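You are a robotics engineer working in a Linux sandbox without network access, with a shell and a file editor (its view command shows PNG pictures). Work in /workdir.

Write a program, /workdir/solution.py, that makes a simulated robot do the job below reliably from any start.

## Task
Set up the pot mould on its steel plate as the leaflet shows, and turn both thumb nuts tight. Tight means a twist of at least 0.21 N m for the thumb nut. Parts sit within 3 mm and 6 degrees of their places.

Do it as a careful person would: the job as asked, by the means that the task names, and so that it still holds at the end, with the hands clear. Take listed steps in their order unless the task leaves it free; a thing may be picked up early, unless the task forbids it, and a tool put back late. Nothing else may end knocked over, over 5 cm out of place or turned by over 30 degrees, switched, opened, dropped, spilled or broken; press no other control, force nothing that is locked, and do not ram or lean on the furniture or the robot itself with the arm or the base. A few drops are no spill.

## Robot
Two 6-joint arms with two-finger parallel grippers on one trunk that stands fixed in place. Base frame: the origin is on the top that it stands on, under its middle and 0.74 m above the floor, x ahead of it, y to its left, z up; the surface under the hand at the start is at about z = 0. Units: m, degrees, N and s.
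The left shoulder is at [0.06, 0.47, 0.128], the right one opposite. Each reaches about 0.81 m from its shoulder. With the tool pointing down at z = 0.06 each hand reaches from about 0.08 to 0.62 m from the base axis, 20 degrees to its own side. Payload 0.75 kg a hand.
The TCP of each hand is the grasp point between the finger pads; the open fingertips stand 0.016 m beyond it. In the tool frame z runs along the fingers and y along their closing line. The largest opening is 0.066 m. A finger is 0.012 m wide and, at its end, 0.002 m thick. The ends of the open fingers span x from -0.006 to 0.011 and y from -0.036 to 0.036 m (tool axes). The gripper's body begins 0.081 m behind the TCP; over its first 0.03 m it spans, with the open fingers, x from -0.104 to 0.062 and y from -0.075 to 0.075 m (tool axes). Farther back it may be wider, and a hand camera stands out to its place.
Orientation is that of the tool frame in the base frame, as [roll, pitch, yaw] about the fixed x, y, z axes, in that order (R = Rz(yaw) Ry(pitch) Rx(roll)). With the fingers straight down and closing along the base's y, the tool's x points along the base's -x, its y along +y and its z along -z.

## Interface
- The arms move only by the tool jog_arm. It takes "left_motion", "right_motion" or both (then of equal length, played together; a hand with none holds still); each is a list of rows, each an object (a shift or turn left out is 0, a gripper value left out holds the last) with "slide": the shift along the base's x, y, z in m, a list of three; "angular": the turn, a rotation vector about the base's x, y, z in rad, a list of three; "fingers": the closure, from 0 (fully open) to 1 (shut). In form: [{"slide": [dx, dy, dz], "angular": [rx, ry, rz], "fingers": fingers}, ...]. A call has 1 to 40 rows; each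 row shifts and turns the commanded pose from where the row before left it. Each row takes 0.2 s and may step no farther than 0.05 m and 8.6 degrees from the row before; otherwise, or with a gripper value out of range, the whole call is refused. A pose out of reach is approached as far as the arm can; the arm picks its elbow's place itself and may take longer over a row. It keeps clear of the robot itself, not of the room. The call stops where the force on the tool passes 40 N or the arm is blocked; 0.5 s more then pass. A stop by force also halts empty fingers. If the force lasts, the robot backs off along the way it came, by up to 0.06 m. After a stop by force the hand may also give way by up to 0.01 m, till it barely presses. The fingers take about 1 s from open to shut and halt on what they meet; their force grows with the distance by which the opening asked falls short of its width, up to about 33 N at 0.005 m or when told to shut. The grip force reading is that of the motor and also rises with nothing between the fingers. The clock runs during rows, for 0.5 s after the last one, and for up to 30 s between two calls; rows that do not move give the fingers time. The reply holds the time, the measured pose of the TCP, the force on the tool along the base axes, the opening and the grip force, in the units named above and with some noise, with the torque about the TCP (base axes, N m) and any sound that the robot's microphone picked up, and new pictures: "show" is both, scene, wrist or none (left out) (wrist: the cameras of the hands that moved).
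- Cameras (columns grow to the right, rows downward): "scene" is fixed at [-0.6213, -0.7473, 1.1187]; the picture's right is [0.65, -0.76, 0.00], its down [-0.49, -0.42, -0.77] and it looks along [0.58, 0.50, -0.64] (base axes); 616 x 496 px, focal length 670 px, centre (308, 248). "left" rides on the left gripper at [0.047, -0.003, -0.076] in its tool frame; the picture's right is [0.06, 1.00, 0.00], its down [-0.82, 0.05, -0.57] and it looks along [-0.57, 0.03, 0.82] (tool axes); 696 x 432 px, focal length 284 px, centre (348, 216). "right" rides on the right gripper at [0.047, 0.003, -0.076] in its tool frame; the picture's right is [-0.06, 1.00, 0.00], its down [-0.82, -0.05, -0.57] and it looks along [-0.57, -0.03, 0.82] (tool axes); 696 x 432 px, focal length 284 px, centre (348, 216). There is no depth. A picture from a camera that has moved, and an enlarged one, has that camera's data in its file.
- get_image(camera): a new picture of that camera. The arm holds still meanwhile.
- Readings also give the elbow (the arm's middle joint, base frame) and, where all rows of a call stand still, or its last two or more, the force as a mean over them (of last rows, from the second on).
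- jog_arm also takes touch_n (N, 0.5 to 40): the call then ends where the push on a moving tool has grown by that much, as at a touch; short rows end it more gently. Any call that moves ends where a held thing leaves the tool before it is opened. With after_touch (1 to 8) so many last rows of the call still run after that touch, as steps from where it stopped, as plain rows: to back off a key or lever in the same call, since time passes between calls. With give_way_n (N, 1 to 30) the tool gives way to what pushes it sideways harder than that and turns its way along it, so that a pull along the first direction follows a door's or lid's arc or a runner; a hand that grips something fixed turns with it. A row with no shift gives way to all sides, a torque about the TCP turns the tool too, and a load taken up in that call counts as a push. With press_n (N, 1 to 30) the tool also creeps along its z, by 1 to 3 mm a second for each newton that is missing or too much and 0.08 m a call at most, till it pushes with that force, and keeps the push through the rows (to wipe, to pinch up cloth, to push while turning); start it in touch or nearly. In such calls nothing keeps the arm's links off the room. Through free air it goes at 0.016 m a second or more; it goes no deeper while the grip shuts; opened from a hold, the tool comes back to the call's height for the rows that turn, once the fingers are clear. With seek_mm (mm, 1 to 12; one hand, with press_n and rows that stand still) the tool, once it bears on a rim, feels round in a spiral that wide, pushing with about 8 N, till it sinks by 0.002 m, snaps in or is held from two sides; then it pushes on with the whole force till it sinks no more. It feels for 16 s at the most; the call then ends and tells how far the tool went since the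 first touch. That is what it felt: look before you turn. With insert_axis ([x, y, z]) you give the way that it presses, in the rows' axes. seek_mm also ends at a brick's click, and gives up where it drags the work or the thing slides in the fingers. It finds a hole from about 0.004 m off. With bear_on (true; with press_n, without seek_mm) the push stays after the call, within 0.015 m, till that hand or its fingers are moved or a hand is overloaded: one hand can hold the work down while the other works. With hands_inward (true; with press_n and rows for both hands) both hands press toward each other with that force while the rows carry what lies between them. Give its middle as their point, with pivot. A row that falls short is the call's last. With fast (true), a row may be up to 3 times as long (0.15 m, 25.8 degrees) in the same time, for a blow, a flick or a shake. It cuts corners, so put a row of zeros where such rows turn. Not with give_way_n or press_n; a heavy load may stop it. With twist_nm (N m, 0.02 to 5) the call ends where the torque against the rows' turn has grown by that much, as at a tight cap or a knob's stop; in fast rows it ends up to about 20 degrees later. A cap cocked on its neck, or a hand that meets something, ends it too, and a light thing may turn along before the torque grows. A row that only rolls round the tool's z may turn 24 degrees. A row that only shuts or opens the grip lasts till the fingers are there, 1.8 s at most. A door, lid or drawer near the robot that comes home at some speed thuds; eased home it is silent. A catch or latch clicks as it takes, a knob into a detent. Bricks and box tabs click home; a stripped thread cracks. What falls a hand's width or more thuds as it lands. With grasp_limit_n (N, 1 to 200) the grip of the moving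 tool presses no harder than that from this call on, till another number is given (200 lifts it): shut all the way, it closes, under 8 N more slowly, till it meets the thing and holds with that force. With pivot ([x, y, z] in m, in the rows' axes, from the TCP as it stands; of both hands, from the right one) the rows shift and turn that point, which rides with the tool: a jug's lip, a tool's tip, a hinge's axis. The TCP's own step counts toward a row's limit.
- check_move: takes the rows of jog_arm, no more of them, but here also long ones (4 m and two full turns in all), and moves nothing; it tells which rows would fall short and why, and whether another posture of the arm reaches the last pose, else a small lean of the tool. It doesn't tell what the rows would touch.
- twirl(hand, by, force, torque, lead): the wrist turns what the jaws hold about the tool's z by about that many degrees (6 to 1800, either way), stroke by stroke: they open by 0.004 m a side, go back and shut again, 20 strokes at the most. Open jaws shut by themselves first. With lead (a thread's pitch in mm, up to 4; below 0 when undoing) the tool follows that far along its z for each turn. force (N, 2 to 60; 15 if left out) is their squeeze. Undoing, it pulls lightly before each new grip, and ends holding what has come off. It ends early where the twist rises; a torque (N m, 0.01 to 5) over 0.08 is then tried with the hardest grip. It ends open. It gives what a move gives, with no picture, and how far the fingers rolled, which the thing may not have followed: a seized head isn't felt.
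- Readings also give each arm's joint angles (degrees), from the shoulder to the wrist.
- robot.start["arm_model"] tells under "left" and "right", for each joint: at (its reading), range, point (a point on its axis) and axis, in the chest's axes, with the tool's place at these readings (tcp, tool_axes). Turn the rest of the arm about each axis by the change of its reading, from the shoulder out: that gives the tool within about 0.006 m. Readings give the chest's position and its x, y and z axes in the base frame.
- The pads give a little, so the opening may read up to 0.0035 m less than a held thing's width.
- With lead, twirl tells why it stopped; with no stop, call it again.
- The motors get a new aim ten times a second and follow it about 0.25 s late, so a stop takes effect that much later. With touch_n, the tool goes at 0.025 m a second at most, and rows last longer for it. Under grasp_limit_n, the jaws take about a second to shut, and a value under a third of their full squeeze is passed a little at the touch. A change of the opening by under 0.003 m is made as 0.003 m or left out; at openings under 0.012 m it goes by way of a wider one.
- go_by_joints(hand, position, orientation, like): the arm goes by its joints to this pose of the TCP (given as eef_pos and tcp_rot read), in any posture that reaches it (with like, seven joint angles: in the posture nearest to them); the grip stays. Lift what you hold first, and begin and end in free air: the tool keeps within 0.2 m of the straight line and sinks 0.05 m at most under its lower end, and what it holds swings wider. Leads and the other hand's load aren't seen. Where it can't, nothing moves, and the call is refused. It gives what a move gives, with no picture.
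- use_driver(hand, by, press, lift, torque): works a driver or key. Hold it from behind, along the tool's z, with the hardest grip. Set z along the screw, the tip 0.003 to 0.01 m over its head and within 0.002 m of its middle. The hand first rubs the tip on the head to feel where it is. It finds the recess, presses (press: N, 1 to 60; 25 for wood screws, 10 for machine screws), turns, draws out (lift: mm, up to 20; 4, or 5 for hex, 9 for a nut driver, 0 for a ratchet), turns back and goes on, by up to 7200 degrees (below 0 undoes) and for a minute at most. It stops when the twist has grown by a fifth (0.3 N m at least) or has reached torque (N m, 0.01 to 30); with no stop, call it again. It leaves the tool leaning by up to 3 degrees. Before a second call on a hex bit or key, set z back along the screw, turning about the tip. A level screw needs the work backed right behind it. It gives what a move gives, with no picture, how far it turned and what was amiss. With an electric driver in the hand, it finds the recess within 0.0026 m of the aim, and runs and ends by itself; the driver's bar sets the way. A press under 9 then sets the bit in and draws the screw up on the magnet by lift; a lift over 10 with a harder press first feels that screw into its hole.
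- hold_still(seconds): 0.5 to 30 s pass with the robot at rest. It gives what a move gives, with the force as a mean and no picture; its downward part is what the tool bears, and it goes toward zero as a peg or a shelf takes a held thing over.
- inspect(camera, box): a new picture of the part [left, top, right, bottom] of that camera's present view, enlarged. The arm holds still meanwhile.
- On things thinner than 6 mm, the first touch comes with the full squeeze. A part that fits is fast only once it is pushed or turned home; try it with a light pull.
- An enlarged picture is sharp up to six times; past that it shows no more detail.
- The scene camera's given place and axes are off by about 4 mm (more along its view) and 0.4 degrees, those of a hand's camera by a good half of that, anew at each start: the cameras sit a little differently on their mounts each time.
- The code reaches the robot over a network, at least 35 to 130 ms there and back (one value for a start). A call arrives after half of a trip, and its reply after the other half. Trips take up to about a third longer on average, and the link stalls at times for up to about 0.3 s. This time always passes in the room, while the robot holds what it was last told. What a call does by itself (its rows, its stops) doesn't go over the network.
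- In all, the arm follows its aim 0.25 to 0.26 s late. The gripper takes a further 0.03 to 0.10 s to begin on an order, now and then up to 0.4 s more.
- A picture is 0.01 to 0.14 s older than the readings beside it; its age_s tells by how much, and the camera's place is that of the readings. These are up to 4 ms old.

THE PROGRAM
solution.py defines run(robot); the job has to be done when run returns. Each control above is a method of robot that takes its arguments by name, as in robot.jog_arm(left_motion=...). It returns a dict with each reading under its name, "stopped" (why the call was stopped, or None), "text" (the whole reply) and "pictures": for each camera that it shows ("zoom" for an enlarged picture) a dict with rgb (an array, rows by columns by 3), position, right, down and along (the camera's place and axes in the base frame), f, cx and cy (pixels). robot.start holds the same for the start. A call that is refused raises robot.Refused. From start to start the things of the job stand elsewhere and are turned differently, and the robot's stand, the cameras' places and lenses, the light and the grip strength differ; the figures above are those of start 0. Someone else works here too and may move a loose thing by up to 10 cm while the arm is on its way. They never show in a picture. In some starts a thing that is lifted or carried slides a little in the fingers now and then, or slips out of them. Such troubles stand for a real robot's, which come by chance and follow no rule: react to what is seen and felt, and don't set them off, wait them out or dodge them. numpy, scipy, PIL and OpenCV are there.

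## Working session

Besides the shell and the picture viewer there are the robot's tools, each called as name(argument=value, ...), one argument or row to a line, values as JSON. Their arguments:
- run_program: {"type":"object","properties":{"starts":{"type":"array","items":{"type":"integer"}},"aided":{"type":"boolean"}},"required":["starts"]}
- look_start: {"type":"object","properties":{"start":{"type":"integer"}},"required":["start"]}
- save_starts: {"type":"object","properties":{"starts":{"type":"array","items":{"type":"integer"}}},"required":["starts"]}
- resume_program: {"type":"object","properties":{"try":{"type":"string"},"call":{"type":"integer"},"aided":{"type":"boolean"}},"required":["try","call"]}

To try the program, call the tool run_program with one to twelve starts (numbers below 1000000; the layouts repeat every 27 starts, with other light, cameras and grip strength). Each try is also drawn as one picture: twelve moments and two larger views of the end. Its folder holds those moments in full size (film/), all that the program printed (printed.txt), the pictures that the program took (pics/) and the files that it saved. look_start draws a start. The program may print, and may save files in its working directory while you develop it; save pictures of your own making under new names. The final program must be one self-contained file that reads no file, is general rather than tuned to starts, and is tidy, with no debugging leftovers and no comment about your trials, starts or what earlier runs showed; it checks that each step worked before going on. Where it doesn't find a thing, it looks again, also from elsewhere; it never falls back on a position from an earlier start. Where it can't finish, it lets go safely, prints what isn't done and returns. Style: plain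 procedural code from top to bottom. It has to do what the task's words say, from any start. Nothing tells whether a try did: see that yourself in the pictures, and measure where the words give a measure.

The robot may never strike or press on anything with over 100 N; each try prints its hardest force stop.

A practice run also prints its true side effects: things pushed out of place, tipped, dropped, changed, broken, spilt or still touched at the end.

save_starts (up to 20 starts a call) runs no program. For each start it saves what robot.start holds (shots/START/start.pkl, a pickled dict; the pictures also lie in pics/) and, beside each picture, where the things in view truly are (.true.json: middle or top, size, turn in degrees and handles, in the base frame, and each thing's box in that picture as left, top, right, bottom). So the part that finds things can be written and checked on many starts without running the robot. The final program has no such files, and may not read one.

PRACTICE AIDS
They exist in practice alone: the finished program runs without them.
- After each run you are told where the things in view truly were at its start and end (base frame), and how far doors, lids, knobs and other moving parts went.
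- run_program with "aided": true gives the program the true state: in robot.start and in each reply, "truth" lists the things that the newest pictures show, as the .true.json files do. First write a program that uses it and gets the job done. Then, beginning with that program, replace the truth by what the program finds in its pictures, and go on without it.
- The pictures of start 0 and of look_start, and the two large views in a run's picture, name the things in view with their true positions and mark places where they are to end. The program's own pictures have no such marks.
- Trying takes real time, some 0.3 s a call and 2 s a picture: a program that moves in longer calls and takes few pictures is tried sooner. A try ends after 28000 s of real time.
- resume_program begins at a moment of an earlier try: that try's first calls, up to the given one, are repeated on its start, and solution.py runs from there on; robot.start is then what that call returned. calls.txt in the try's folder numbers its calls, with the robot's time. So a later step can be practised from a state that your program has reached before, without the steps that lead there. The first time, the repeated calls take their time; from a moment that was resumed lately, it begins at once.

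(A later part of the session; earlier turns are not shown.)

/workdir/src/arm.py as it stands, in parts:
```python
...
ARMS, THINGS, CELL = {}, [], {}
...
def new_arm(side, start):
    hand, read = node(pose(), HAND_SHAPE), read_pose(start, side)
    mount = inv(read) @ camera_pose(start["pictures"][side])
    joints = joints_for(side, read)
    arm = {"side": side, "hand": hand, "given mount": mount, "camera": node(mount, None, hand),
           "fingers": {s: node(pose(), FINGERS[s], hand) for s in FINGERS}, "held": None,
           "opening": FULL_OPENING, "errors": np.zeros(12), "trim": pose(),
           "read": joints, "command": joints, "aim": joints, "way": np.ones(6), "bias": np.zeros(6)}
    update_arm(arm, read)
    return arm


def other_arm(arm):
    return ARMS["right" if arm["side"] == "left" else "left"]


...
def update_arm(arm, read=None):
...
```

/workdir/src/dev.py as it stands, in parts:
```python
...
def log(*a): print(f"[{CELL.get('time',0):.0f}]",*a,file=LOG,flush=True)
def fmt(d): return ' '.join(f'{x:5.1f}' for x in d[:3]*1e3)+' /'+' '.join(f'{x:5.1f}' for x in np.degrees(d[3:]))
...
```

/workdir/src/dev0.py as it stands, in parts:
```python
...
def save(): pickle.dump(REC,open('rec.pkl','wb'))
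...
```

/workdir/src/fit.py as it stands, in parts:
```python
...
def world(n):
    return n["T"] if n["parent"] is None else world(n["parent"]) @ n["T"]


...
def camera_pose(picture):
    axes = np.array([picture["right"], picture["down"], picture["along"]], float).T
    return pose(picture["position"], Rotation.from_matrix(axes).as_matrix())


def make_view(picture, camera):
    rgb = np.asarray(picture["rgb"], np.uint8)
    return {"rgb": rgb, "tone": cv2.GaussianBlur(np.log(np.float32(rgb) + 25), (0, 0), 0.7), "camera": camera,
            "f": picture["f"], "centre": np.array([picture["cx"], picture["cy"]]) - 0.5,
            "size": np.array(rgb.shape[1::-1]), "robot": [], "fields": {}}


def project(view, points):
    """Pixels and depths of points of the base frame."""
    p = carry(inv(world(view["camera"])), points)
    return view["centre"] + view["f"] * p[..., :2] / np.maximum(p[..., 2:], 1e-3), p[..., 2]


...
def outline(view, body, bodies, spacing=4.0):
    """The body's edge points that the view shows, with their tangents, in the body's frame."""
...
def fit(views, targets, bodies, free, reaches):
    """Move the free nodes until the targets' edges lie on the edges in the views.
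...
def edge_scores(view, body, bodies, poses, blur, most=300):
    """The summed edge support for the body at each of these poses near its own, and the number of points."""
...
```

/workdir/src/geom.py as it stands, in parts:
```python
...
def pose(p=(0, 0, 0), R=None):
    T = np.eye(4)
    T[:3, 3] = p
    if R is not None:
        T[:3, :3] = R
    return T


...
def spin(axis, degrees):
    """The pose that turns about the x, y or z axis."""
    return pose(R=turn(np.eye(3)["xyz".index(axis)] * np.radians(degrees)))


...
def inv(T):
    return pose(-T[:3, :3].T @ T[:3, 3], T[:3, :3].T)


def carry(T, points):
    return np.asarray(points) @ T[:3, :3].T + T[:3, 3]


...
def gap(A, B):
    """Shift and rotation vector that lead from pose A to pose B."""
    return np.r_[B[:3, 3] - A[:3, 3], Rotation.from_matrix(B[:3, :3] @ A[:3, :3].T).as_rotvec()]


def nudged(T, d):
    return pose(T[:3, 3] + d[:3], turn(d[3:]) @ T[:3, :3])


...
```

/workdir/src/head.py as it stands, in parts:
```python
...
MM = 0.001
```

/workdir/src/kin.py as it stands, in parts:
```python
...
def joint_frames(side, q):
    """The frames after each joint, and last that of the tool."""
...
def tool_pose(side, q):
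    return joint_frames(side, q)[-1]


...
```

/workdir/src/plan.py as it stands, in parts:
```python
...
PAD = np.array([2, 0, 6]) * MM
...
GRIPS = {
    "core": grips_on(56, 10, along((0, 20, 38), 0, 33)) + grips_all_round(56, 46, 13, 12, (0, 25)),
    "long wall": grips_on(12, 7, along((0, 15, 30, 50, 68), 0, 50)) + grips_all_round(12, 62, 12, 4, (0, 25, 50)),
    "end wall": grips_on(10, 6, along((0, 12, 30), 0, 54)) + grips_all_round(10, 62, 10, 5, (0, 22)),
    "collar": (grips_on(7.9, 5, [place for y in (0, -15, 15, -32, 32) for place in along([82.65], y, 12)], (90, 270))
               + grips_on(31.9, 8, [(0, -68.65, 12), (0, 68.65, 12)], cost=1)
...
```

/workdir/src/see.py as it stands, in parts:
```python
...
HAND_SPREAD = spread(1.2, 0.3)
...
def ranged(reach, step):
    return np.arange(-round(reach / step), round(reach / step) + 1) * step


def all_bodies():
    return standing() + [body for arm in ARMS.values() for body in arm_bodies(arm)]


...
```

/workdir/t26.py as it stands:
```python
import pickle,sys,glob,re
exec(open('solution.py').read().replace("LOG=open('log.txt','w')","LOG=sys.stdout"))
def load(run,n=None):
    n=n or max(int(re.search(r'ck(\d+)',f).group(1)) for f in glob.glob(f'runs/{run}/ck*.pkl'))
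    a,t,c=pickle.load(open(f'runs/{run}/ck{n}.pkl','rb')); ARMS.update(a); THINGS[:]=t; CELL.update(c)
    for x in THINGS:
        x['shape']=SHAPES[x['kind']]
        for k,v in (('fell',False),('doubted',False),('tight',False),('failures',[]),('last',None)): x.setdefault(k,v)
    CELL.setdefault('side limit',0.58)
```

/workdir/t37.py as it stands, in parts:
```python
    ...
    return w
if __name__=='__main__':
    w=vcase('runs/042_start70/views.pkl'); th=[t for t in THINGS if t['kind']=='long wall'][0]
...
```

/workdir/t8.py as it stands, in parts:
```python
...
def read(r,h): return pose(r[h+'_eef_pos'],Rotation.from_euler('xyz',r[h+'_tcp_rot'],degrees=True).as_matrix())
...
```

```bash
cd /workdir && cat src/fit.py
```

```text
# ---------------------------------------------------------------- matching shapes to pictures
# A node is a pose that hangs on a parent node (or on the base frame), with or without a shape.
# A view is a picture with the node of its camera.

def node(T, shape=None, parent=None):
    return {"T": T, "shape": shape, "parent": parent}


def world(n):
    return n["T"] if n["parent"] is None else world(n["parent"]) @ n["T"]


def known(n):
    return n["T"] is not None and (n["parent"] is None or known(n["parent"]))


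def hangs_on(n, ancestor):
    return n is not None and (n is ancestor or hangs_on(n["parent"], ancestor))


def camera_pose(picture):
    axes = np.array([picture["right"], picture["down"], picture["along"]], float).T
    return pose(picture["position"], Rotation.from_matrix(axes).as_matrix())


def make_view(picture, camera):
    rgb = np.asarray(picture["rgb"], np.uint8)
    return {"rgb": rgb, "tone": cv2.GaussianBlur(np.log(np.float32(rgb) + 25), (0, 0), 0.7), "camera": camera,
            "f": picture["f"], "centre": np.array([picture["cx"], picture["cy"]]) - 0.5,
            "size": np.array(rgb.shape[1::-1]), "robot": [], "fields": {}}


def project(view, points):
    """Pixels and depths of points of the base frame."""
    p = carry(inv(world(view["camera"])), points)
    return view["centre"] + view["f"] * p[..., :2] / np.maximum(p[..., 2:], 1e-3), p[..., 2]


def in_frame(view, pixels, border=2):
    return ((pixels >= border) & (pixels <= view["size"] - 1 - border)).all(-1)


def hidden(eye, points, bodies):
    """Which points the bodies hide from the eye."""
    covered = np.zeros(len(points), bool)
    rays = points - eye
    for body in bodies:
        shape, T = body["shape"], world(body)
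        to_middle = carry(T, shape["middle"]) - eye
        t = np.clip(rays @ to_middle / (rays ** 2).sum(1), 0, 1)
        near = np.flatnonzero(~covered & (np.linalg.norm(t[:, None] * rays - to_middle, axis=1) < shape["radius"]))
        if len(near):
            normals, offsets = shape["planes"][:, :3], shape["planes"][:, 3] + 0.06 * MM
            d0 = normals @ carry(inv(T), eye) + offsets
            d1 = carry(inv(T), points[near]) @ normals.T + offsets
            cross = d0 / np.where(d0 == d1, 1e-12, d0 - d1)
            enter = np.where(d0 > 0, np.where(d1 > 0, 2, cross), 0)
            leave = np.where((d0 <= 0) & (d1 > 0), cross, 1)
            enter, leave = np.maximum.reduceat(enter, shape["firsts"], 1), np.minimum.reduceat(leave, shape["firsts"], 1)
            covered[near] = ((enter > 0) & (enter < leave)).any(1)
    return covered


def outline(view, body, bodies, spacing=4.0):
    """The body's edge points that the view shows, with their tangents, in the body's frame."""
    shape, T = body["shape"], world(body)
    eye = world(view["camera"])[:3, 3]
    points, tangents = [shape["points"]], [shape["tangents"]]
    for x, radius, z0, z1 in shape["rods"]:
        away = carry(inv(T), eye)[:2] - (x, 0)
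        if np.hypot(*away) > 1.2 * radius:
            z = np.arange(z0 + 0.75 * MM, z1, 1.5 * MM)
            for side in (-1, 1):
                a = np.arctan2(away[1], away[0]) + side * np.arccos(radius / np.hypot(*away))
                points.append(np.c_[0 * z + x + radius * np.cos(a), 0 * z + radius * np.sin(a), z])
                tangents.append(np.tile((0.0, 0.0, 1.0), (len(z), 1)))
    points, tangents = np.concatenate(points), np.concatenate(tangents)
    pixels, depth = project(view, carry(T, points))
    step = np.linalg.norm(project(view, carry(T, points + MM * tangents))[0] - pixels, axis=1)
    keep = np.flatnonzero(in_frame(view, pixels, 4) & (depth > 0.01) & (step > 0.2 * MM * view["f"] / depth))
    travelled = np.cumsum(np.minimum(1.5 * step[keep] / spacing, 1))
    keep = keep[np.diff(np.floor(travelled), prepend=0) > 0]
    keep = keep[~hidden(eye, carry(T, points[keep]), bodies + view["robot"])]
    return points[keep], tangents[keep]


def edge_normals(view, T, points, tangents):
    pixels = project(view, carry(T, points))[0]
    d = project(view, carry(T, points + 0.2 * MM * tangents))[0] - pixels
    return pixels, np.c_[-d[:, 1], d[:, 0]] / np.linalg.norm(d, axis=1, keepdims=True)


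def sample(image, pixels):
    pixels = pixels.astype(np.float32)
    return cv2.remap(image, pixels[..., 0], pixels[..., 1], cv2.INTER_LINEAR, borderMode=cv2.BORDER_REPLICATE)


def edge_offsets(view, pixels, normals, reach):
    """Offsets along the normals of the likeliest few edges, and how clear each is (0 to 1)."""
    steps = np.arange(-np.ceil(reach) - 4, np.ceil(reach) + 5)
    line = pixels[:, None] + steps[:, None] * normals[:, None]
    side = normals[:, None, ::-1] * (1, -1)
    profile = sum(sample(view["tone"], line + k * side) for k in (-1.5, 0, 1.5)) / 3
    slope = (profile[:, 2:] - profile[:, :-2]) / 2
    strength = np.linalg.norm(slope, axis=2)
    before, here, after = strength[:, 2:-4], strength[:, 3:-3], strength[:, 4:-2]
    sharp = here - np.minimum(strength[:, :-6], strength[:, 6:])
    offsets = steps[4:-4] + np.clip((after - before) / (2 * np.maximum(2 * here - before - after, 1e-6)), -0.5, 0.5)
    clear = np.where((here >= before) & (here > after), sharp ** 2 / (sharp ** 2 + 0.03 ** 2) * (sharp > 0.008), 0)
    best = np.argsort(-clear * np.exp(-0.5 * (offsets / reach) ** 2), 1)[:, :4]
    return np.take_along_axis(offsets, best, 1), np.take_along_axis(clear, best, 1)


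def fit(views, targets, bodies, free, reaches):
    """Move the free nodes until the targets' edges lie on the edges in the views.

    free lists (node, its expected pose, six standard deviations in its own axes); bodies may hide edges;
    reaches are the shrinking search distances in mm. Gives the covariance of the free nodes and, for each
    target, the share of its shown edge points that were matched and their number."""
    prior = block_diag(*[T[:3, :3] / part ** 2 @ T[:3, :3].T for _, T, sigma in free for part in sigma.reshape(2, 3)])
    for reach in reaches:
        found = []
        for view in views:
            for k, target in enumerate(targets):
                points, tangents = outline(view, target, bodies)
                if len(points):
                    pixels, normals = edge_normals(view, world(target), points, tangents)
                    scale = view["f"] * MM / np.median(project(view, carry(world(target), points))[1])
                    width = max(reach * scale, 1.5)
                    offsets, clear = edge_offsets(view, pixels, normals, width)
                    found.append((view, k, points, normals, (pixels * normals).sum(1)[:, None] + offsets, clear, width, scale))
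        for narrowing in (0.6, 0.45, 0.35):
            H = prior.copy()
            g = prior @ np.concatenate([gap(n["T"], expected) for n, expected, _ in free])
            matched = np.zeros((len(targets), 2))
            for view, k, points, normals, places, clear, width, scale in found:
                p = carry(world(targets[k]), points)
                pixels, depth = project(view, p)
                misses = places - (pixels * normals).sum(1)[:, None]
                likely = clear * np.exp(-0.5 * (misses / (narrowing * width)) ** 2)
                total = likely.sum(1)
                miss = (likely * misses).sum(1) / (total + 1e-9)
                weight = total / (total + 0.25) / (1.0 + (0.3 * scale) ** 2)
                pull = np.c_[normals * view["f"], -((pixels - view["centre"]) * normals).sum(1)] / depth[:, None]
                pull = pull @ world(view["camera"])[:3, :3].T
                J = np.zeros((len(p), len(prior)))
                for i, (n, _, _) in enumerate(free):
                    sign = hangs_on(targets[k], n) - hangs_on(view["camera"], n)
                    if sign:
                        axes = np.eye(3) if n["parent"] is None else world(n["parent"])[:3, :3]
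                        J[:, 6 * i:6 * i + 6] = sign * np.c_[pull @ axes, np.cross(p - world(n)[:3, 3], pull) @ axes]
                H += J.T @ (J * weight[:, None])
                g += J.T @ (weight * miss)
                matched[k] += ((clear > 0.2) & (abs(misses) < max(1.0, 0.4 * scale))).any(1).sum(), len(p)
            change = np.linalg.solve(H, g)
            for i, (n, _, _) in enumerate(free):
                n["T"] = nudged(n["T"], change[6 * i:6 * i + 6])
    return np.linalg.inv(H), matched[:, 0] / np.maximum(matched[:, 1], 1), matched[:, 1]


def edge_field(view, blur):
    """How strong an edge lies near each pixel, for eight directions of its normal."""
    if blur not in view["fields"]:
        tone = cv2.GaussianBlur(view["tone"], (0, 0), 0.6)
        gx, gy = cv2.Sobel(tone, -1, 1, 0, scale=1 / 8), cv2.Sobel(tone, -1, 0, 1, scale=1 / 8)
        xx, xy, yy = (gx * gx).sum(2), (gx * gy).sum(2), (gy * gy).sum(2)
        strength = np.sqrt(xx + yy)
        strength = np.maximum(strength - cv2.morphologyEx(strength, cv2.MORPH_OPEN, np.ones((5, 5), np.uint8)), 0)
        strength = strength ** 2 / (strength ** 2 + 0.03 ** 2)
        direction = np.arctan2(2 * xy, xx - yy) / 2
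        disc = cv2.getStructuringElement(cv2.MORPH_ELLIPSE, (2 * int(blur) + 1,) * 2)
        layers = [strength * np.cos(direction - k * np.pi / 8) ** 16 for k in range(8)]
        view["fields"][blur] = np.array([cv2.GaussianBlur(cv2.dilate(np.uint8(255 * a), disc), (0, 0), 0.5 + blur / 2)
                                         for a in layers])
    return view["fields"][blur]


def edge_scores(view, body, bodies, poses, blur, most=300):
    """The summed edge support for the body at each of these poses near its own, and the number of points."""
    points, tangents = outline(view, body, bodies)
    if not len(points):
        return np.zeros(len(poses)), 0
    some = np.linspace(0, len(points) - 1, min(most, len(points))).astype(int)
    normals = edge_normals(view, world(body), points[some], tangents[some])[1]
    layer = np.round(np.arctan2(normals[:, 1], normals[:, 0]) * 8 / np.pi).astype(int) % 8
    pixels = project(view, carry_all(poses, points[some]))[0]
    u = np.clip(np.round(pixels), 0, view["size"] - 1).astype(int)
    support = edge_field(view, blur)[layer, u[..., 1], u[..., 0]] * in_frame(view, pixels)
    return support.mean(1) / 255 * len(points), len(points)


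def pose_grid(T, pivot, *ranges):
    """Poses round T: every mix of these shifts (mm) and turns (degrees) about the pivot."""
    d = np.stack(np.meshgrid(*ranges, indexing="ij"), -1).reshape(-1, 6)
    R = turn(np.radians(d[:, 3:]))
    poses = np.tile(np.eye(4), (len(d), 1, 1))
    poses[:, :3, :3] = R @ T[:3, :3]
    poses[:, :3, 3] = R @ (T[:3, 3] - pivot) + pivot + d[:, :3] * MM
    return poses
```

```bash
cd /workdir && cat > t42.py <<'E'
import re,glob,numpy as np,collections
rows=[]
for f in sorted(glob.glob('runs/03[59]_*/log.txt')+glob.glob('runs/043_*/log.txt')):
    for l in open(f):
        m=re.search(r'\[(\d+)\]\s+work (\w+(?: wall)?)\s+(.*?) hand (.*?) \[(.*?)\] \[(.*?)\] \[(.*?)\]',l)
        if not m: continue
        h=[float(x) for x in re.findall(r'-?\d+\.\d',m[4])]; sh=[float(x) for x in m[6].split()]; c=[float(x) for x in m[7].split()]
        if not sh or len(c)!=len(sh)+1: continue
        parts=np.dot(sh[1:],c[2:])/(sum(c[2:])+1e-9)
        rows.append((f[5:16],int(m[1]),m[2],np.linalg.norm(h[:3]),np.linalg.norm(h[3:]),max(map(float,m[5].split())),sh[0],parts,np.dot(sh,c[1:])/sum(c[1:])))
a=np.array([r[3:] for r in rows]); print(len(a))
for p in (0.5,2,10,50,90,98,99.5): print(p,np.percentile(a,p,axis=0).round(2))
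n=0
for r in rows:
    if r[4]>1.0 or r[8]<0.58:
        n+=1
        if 'start83' not in r[0] and 'start75' not in r[0] and 'start74' not in r[0]: print(r[:3],np.round(r[3:],2))
E
python3 t42.py | head -60; ls runs/043_start83/pics | grep -E "^0?6(5[5-9]|6[0-2])" | head -20; ls runs/043_start83/pics | tail -3; grep -n "" runs/043_start83/calls.txt | sed -n 655,664p | cut -c1-150
```

```text
1915
0.5 [0.   0.   0.58 0.35 0.   0.56]
2 [0.1  0.   0.67 0.52 0.   0.61]
10 [0.14 0.   0.75 0.71 0.61 0.69]
50 [0.4  0.14 0.92 0.9  0.77 0.81]
90 [1.36 0.45 0.97 0.96 0.91 0.93]
98 [2.64 0.88 0.99 0.99 0.97 0.96]
99.5 [4.29 1.52 0.99 1.   0.99 0.97]
('035_start59', 810, 'collar') [2.76 1.12 0.77 0.53 0.7  0.67]
('035_start59', 865, 'bar') [0.24 0.22 0.99 0.75 0.54 0.57]
('035_start66', 645, 'collar') [3.34 1.61 0.83 0.92 0.72 0.75]
('035_start66', 863, 'pin') [1.73 1.01 0.84 0.47 0.57 0.57]
('035_start66', 994, 'nut') [3.74 1.34 0.53 0.71 0.6  0.61]
('035_start66', 1340, 'nut') [1.37 1.03 0.95 0.76 0.61 0.64]
('035_start66', 1451, 'nut') [4.71 2.1  0.9  0.71 0.67 0.68]
('035_start66', 1482, 'nut') [1.   1.26 0.96 0.87 0.67 0.69]
('035_start67', 571, 'collar') [2.7  1.1  0.84 0.81 0.66 0.68]
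('035_start67', 768, 'pin') [4.04 1.57 0.78 0.42 0.65 0.64]
('035_start67', 798, 'nut') [3.3  1.47 0.95 0.5  0.63 0.62]
('035_start67', 855, 'nut') [3.33 1.28 0.95 0.69 0.58 0.6 ]
('035_start67', 1258, 'nut') [3.61 0.37 0.74 0.72 0.54 0.57]
('039_start71', 964, 'nut') [3.33 1.11 0.94 0.91 0.73 0.75]
('039_start72', 685, 'end wall') [0.88 0.52 0.79 0.87 0.47 0.54]
('039_start72', 690, 'end wall') [0.95 0.42 0.75 0.91 0.45 0.54]
('039_start72', 1212, 'collar') [3.16 1.64 0.74 0.6  0.67 0.66]
('039_start72', 1242, 'bar') [1.63 0.41 0.95 0.6  0.54 0.55]
('039_start72', 1265, 'bar') [0.68 0.14 0.92 0.39 0.53 0.51]
('039_start72', 1288, 'bar') [0.32 0.14 0.95 0.44 0.54 0.53]
('039_start72', 1292, 'bar') [0.81 0.64 0.87 0.34 0.56 0.54]
('039_start73', 819, 'pin') [1.77 1.02 0.86 0.59 0.74 0.73]
('043_start88', 832, 'pin') [0.95 1.05 0.89 0.7  0.81 0.81]
('043_start89', 1260, 'nut') [3.28 1.12 0.95 0.74 0.71 0.72]
('043_start97', 1590, 'nut') [2.85 1.34 0.97 0.85 0.64 0.68]
926_zoom.png
927_zoom.json
927_zoom.png
655:655 1286.7 s jog_arm
656:656 1289.8 s jog_arm
657:657 1293.2 s jog_arm
658:658 1293.2 s get_image
659:659 1293.3 s inspect
660:660 1293.4 s inspect
661:661 1293.5 s inspect
662:662 1297.7 s jog_arm
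663:663 1298.8 s jog_arm
664:664 1298.9 s get_image
```

```bash
cd /workdir && ls runs/043_start83/pics | sed -n '1,4p'; ls runs/043_start83/pics | grep png | wc -l; python3 - <<'E'
import json,glob
calls=[l.split() for l in open('runs/043_start83/calls.txt')]
print(calls[:3])
fs=sorted(glob.glob('runs/043_start83/pics/*.json'))
print(len(fs),fs[-3:]); print(open(fs[-1]).read()[:600])
print([f for f in fs if '/65' in f or '/66' in f or '/64' in f])
E
```

```text
000_left.json
000_left.png
000_right.json
000_right.png
367
[['1', '2.6', 's', 'jog_arm'], ['2', '5.8', 's', 'jog_arm'], ['3', '9.3', 's', 'jog_arm']]
367 ['runs/043_start83/pics/925_zoom.json', 'runs/043_start83/pics/926_zoom.json', 'runs/043_start83/pics/927_zoom.json']
{"position": [-0.1593, -0.0076, 0.0877], "right": [-0.819, 0.5738, -0.0098], "down": [0.0614, 0.1047, 0.9926], "along": [0.5705, 0.8123, -0.1209], "f": 1204.2, "cx": 242.1, "cy": 533.6, "age_s": 0.034}
['runs/043_start83/pics/648_right.json', 'runs/043_start83/pics/649_zoom.json', 'runs/043_start83/pics/650_zoom.json', 'runs/043_start83/pics/651_zoom.json', 'runs/043_start83/pics/664_right.json', 'runs/043_start83/pics/665_zoom.json', 'runs/043_start83/pics/666_zoom.json', 'runs/043_start83/pics/667_zoom.json']
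```

```bash
cd /workdir && python3 - <<'E'
import json,glob
fs=sorted(glob.glob('runs/043_start83/pics/*.json'))
for f in fs:
    n=int(f.split('/')[-1][:3])
    if 670<=n<=760:
        j=json.load(open(f)); print(f.split('/')[-1],j['position'],round(j['f']),end=' | ')
E
```

```text
683_right.json [0.239, -0.0085, 0.2175] 284 | 684_zoom.json [0.0631, 0.1974, 0.2015] 699 | 685_zoom.json [0.239, -0.0085, 0.2176] 768 | 686_zoom.json [0.0631, 0.1974, 0.2015] 1293 | 689_zoom.json [-0.059, 0.2055, 0.1695] 577 | 690_left.json [-0.0591, 0.2054, 0.1696] 284 | 694_zoom.json [-0.0601, 0.2049, 0.1697] 585 | 695_left.json [-0.0601, 0.2048, 0.1697] 284 | 705_left.json [0.4012, -0.0585, 0.2604] 284 | 706_zoom.json [0.2574, -0.2426, 0.2521] 435 | 707_zoom.json [0.4013, -0.0587, 0.261] 561 | 708_zoom.json [0.2574, -0.2426, 0.2521] 1216 | 713_left.json [0.4061, -0.0543, 0.2341] 284 | 714_zoom.json [0.2568, -0.2428, 0.2529] 436 | 715_zoom.json [0.4061, -0.0543, 0.234] 561 | 716_zoom.json [0.2568, -0.2428, 0.2529] 1277 | 719_left.json [0.4083, -0.055, 0.2505] 284 | 720_zoom.json [0.2567, -0.2428, 0.2532] 437 | 721_zoom.json [0.4083, -0.055, 0.2505] 574 | 722_zoom.json [0.2567, -0.2428, 0.2532] 1266 | 727_left.json [0.408, -0.0548, 0.2532] 284 | 728_zoom.json [0.2636, -0.4084, 0.4231] 528 | 729_zoom.json [0.408, -0.0548, 0.2533] 569 | 730_zoom.json [0.2636, -0.4084, 0.4231] 1414 | 736_left.json [-0.0548, 0.2171, 0.1617] 284 | 737_zoom.json [0.1314, 0.0624, 0.1561] 1412 | 738_zoom.json [-0.0548, 0.2171, 0.1617] 611 | 739_zoom.json [0.1314, 0.0624, 0.1562] 1252 | 742_left.json [-0.0553, 0.2137, 0.1173] 284 | 743_zoom.json [0.1311, 0.0632, 0.1561] 1412 | 744_zoom.json [-0.0553, 0.2137, 0.1172] 616 | 745_zoom.json [0.1311, 0.0632, 0.1561] 1285 | 749_left.json [-0.053, 0.2154, 0.1145] 284 | 750_zoom.json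 [0.1311, 0.0635, 0.1559] 1424 | 751_zoom.json [-0.053, 0.2154, 0.1145] 616 | 752_zoom.json [0.1311, 0.0635, 0.1559] 1285 | 756_left.json [-0.0523, 0.2145, 0.1571] 284 | 757_zoom.json [0.1311, 0.0637, 0.1553] 1412 | 758_zoom.json [-0.0524, 0.2143, 0.1574] 841 | 759_zoom.json [0.131, 0.0637, 0.1553] 1285 | 
```

```bash
cd /workdir && cat > t43.py <<'E'
exec(open('t26.py').read())
import json,time
from PIL import Image
def pic(run,n):
    f=glob.glob(f'runs/{run}/pics/{n:03d}_*.json')[0]; j=json.load(open(f)); j['rgb']=np.array(Image.open(f[:-4]+'png').convert('RGB')); return j
def scene(run,ck,first,side):
    load(run,ck); CELL['floor']=0
    arm=ARMS[side]; w=other_arm(arm); ps=[pic(run,first+k) for k in range(4) if glob.glob(f'runs/{run}/pics/{first+k:03d}_*.json')]
    for a,p in ((arm,ps[0]),(w,ps[1])):
        a['trim']=pose(); update_arm(a,camera_pose(p)@inv(a['given mount']))
    return arm,w,[make_view(p,(arm,w)[k%2]['camera']) for k,p in enumerate(ps)]
def keep(view,targets,tag): pass
def show(views,targets,name):
    ims=[]
    for view in views:
        im=view['rgb'].copy(); bodies=all_bodies()
        for k,t in enumerate(targets):
            pts,tan=outline(view,t,bodies)
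            if len(pts):
                for a in np.round(project(view,carry(world(t),pts))[0]).astype(int): im[a[1],a[0]]=((0,255,0),(255,0,255))[min(k,1)]
        ims.append(cv2.resize(im,(696,432)))
    Image.fromarray(np.concatenate([np.concatenate(ims[k:k+2],1) for k in range(0,len(ims),2)])).save(name)
if __name__=='__main__' and len(sys.argv)>1:
  for first in (705,713,719):
    arm,w,views=scene('043_start83',661,first,'left')
    part=arm['held']; part['T']=inv(pose((0,0,.017))@spin('y',36)@spin('x',180)@pose(-PAD)) if 0 else part['T']
    plate=CELL['plate']; mould=[plate]+[t for t in THINGS if t['parent'] is plate]; bodies=all_bodies()
    read=arm['hand']['T']; F=joint_frames('left',arm['q']); t0=time.time()
    dq=np.stack(np.meshgrid(ranged(7,.5),ranged(4,.5),ranged(5,1),indexing='ij'),-1).reshape(-1,3)
    hands=np.array([tool_pose('left',arm['q']+np.r_[0,0,0,np.radians(d)])@inv(F[6])@read for d in dq])
    moves=read@np.linalg.inv(hands)
    sc=sum(edge_scores(views[0],t,bodies,moves@world(t),3,60)[0] for t in mould)
    print(first,'time',round(time.time()-t0,1),np.degrees(arm['q']).round())
    for i in np.argsort(-sc)[[0,1,2,20,100]]:
        arm['hand']['T']=hands[i]; r=fit(views[:1],mould,bodies,[(arm['hand'],hands[i],HAND_SPREAD*2)],[3,2,1.2])
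        print(dq[i],round(sc[i]),fmt(gap(read,arm['hand']['T'])),round(r[1]@r[2]/r[2].sum(),2),r[2].sum(),round(r[1][0],2))
    arm['hand']['T']=read; r=fit(views[:1],mould,bodies,[(arm['hand'],read,HAND_SPREAD)],[3,2,1.2]); print('local',fmt(gap(read,arm['hand']['T'])),round(r[1]@r[2]/r[2].sum(),2),r[2].sum(),round(r[1][0],2))
E
python3 t43.py 1
```

```text
705 time 0.8 [ -54.   38.   53.  -15.   59. -149.]
[-0.5 -0.5  0. ] 495  -1.5  -3.0   0.3 /  0.1  -0.3   0.4 0.63 567.0 0.79
[ 0.  -0.5 -1. ] 490  -1.5  -3.1   0.3 /  0.2  -0.3   0.4 0.64 568.0 0.83
[ 0.  -0.5 -2. ] 481  -1.3  -3.1   0.2 /  0.2  -0.2   0.4 0.64 559.0 0.78
[ 0.5 -0.5 -4. ] 441  -0.2  -3.7   0.0 /  0.6   0.3   0.7 0.58 537.0 0.84
[ 0.  -1.5  2. ] 391   4.8  -5.9   1.6 /  0.2  -1.9  -0.6 0.4 501.0 0.45
local  -0.6  -0.7   1.2 / -0.4  -0.1   0.6 0.52 577.0 0.99
713 time 0.7 [ -53.   37.   60.  -20.   49. -144.]
[-0.5 -0.5  0. ] 504  -1.6  -3.1   0.0 /  0.3  -0.3   0.4 0.6 602.0 0.78
[-0.5 -0.5 -1. ] 495  -1.5  -3.1   0.0 /  0.4  -0.2   0.4 0.62 586.0 0.87
[-1.  -0.5  1. ] 494  -1.7  -3.1   0.1 /  0.3  -0.3   0.3 0.6 599.0 0.77
[ 0.5  0.  -2. ] 455  -1.3  -1.2   1.0 / -0.3  -0.3   0.7 0.57 605.0 0.92
[ 0.   0.5 -3. ] 399  -2.3  -2.5   0.3 /  0.3  -0.4   0.7 0.48 610.0 0.83
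local  -1.0  -0.7   0.9 / -0.4  -0.2   0.7 0.51 624.0 0.91
719 time 0.7 [ -53.   37.   57.  -19.   52. -146.]
[ 0.  -0.5 -2. ] 364  -1.4  -4.0   0.4 /  0.7  -0.1   0.6 0.65 437.0 1.0
[-0.5 -0.5 -1. ] 363  -1.5  -4.0   0.5 /  0.7  -0.1   0.6 0.66 441.0 1.0
[-0.5 -0.5  0. ] 363  -1.6  -4.0   0.6 /  0.7  -0.2   0.5 0.65 439.0 1.0
[-1.5  0.   1. ] 333  -1.6  -4.0   0.5 /  0.7  -0.2   0.5 0.65 441.0 1.0
[-0.5 -2.   2. ] 286   3.8  -5.9   5.5 / -0.2  -2.8   0.0 0.35 355.0 0.39
local  -1.3  -1.0   1.1 / -0.3  -0.1   0.7 0.54 448.0 0.94
```

```bash
cd /workdir && cat > t44.py <<'E'
exec(open('t43.py').read().split("if __name__")[0])
arm,w,views=scene('043_start83',661,713,'left')
part=arm['held']; print(fmt(gap(pose(),inv(part['T']))))
g=min(GRIPS['nut'],key=lambda g:np.linalg.norm(gap(inv(g['T']),part['T'])*(1,1,1,.1,.1,.1))); print(fmt(gap(inv(g['T']),part['T'])))
part['T']=inv(g['T'])
plate=CELL['plate']; mould=[plate]+[t for t in THINGS if t['parent'] is plate]; bodies=all_bodies()
for t in mould: print(t['kind'],fmt(gap(pose(),t['T'])))
read=arm['hand']['T']
arm['hand']['T']=nudged(read,np.r_[np.array([-1.5,-3.1,0])*MM,np.radians([.3,-.2,.4])])
for a,v in ((arm,views[0]),(w,views[1])):
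    T=a['hand']['T']; r=fit([v],mould,bodies,[(a['hand'],T,HAND_SPREAD)],[3,2,1.2]); print(fmt(gap(T,a['hand']['T'])),r[1].round(2),r[2])
show(views,[part]+mould,'v/a.png')
E
python3 t44.py
```

```text
  1.3   2.9  21.4 / 86.8 -129.9  20.7
 -0.9   0.1  -0.5 /  0.1   1.1  -0.0
plate 296.5 -49.0   0.0 /  0.0   0.0 -11.9
collar   0.1  -0.5  39.5 /  0.0  -0.0 179.7
core   0.0  -0.2  10.0 /  0.0  -0.0 179.6
end wall -65.8   0.2  10.0 / -0.0   0.0  89.8
end wall  66.2   0.2  10.0 / -0.0  -0.0 -90.4
bar   0.5  -0.4  72.0 /  0.0   0.0  -0.1
long wall   0.5  46.7  10.0 /  0.0  -0.0 179.9
long wall  -0.1 -46.2  10.0 /  0.0  -0.0   0.1
pin  25.9  -0.1  43.5 /  0.0  -0.0 -180.0
pin -26.3  -0.3  43.5 /  0.0  -0.0 119.0
nut -107.7   0.5  85.9 / -0.0  -0.0  22.6
 -0.1  -0.0   0.0 /  0.0  -0.1  -0.0 [0.82 0.5  0.   0.   0.48 0.76 0.57 0.63 0.   0.   0.  ] [104. 164.   0.   0.  67.  29. 107. 131.   0.   0.   0.]
 -2.6   0.1  -1.0 / -0.3  -0.5  -0.6 [0.83 0.96 0.75 0.75 0.61 0.97 0.62 0.83 0.7  0.76 0.  ] [ 77.  45.  24.  28.  84. 243. 339. 128.  64.  71.   0.]
```

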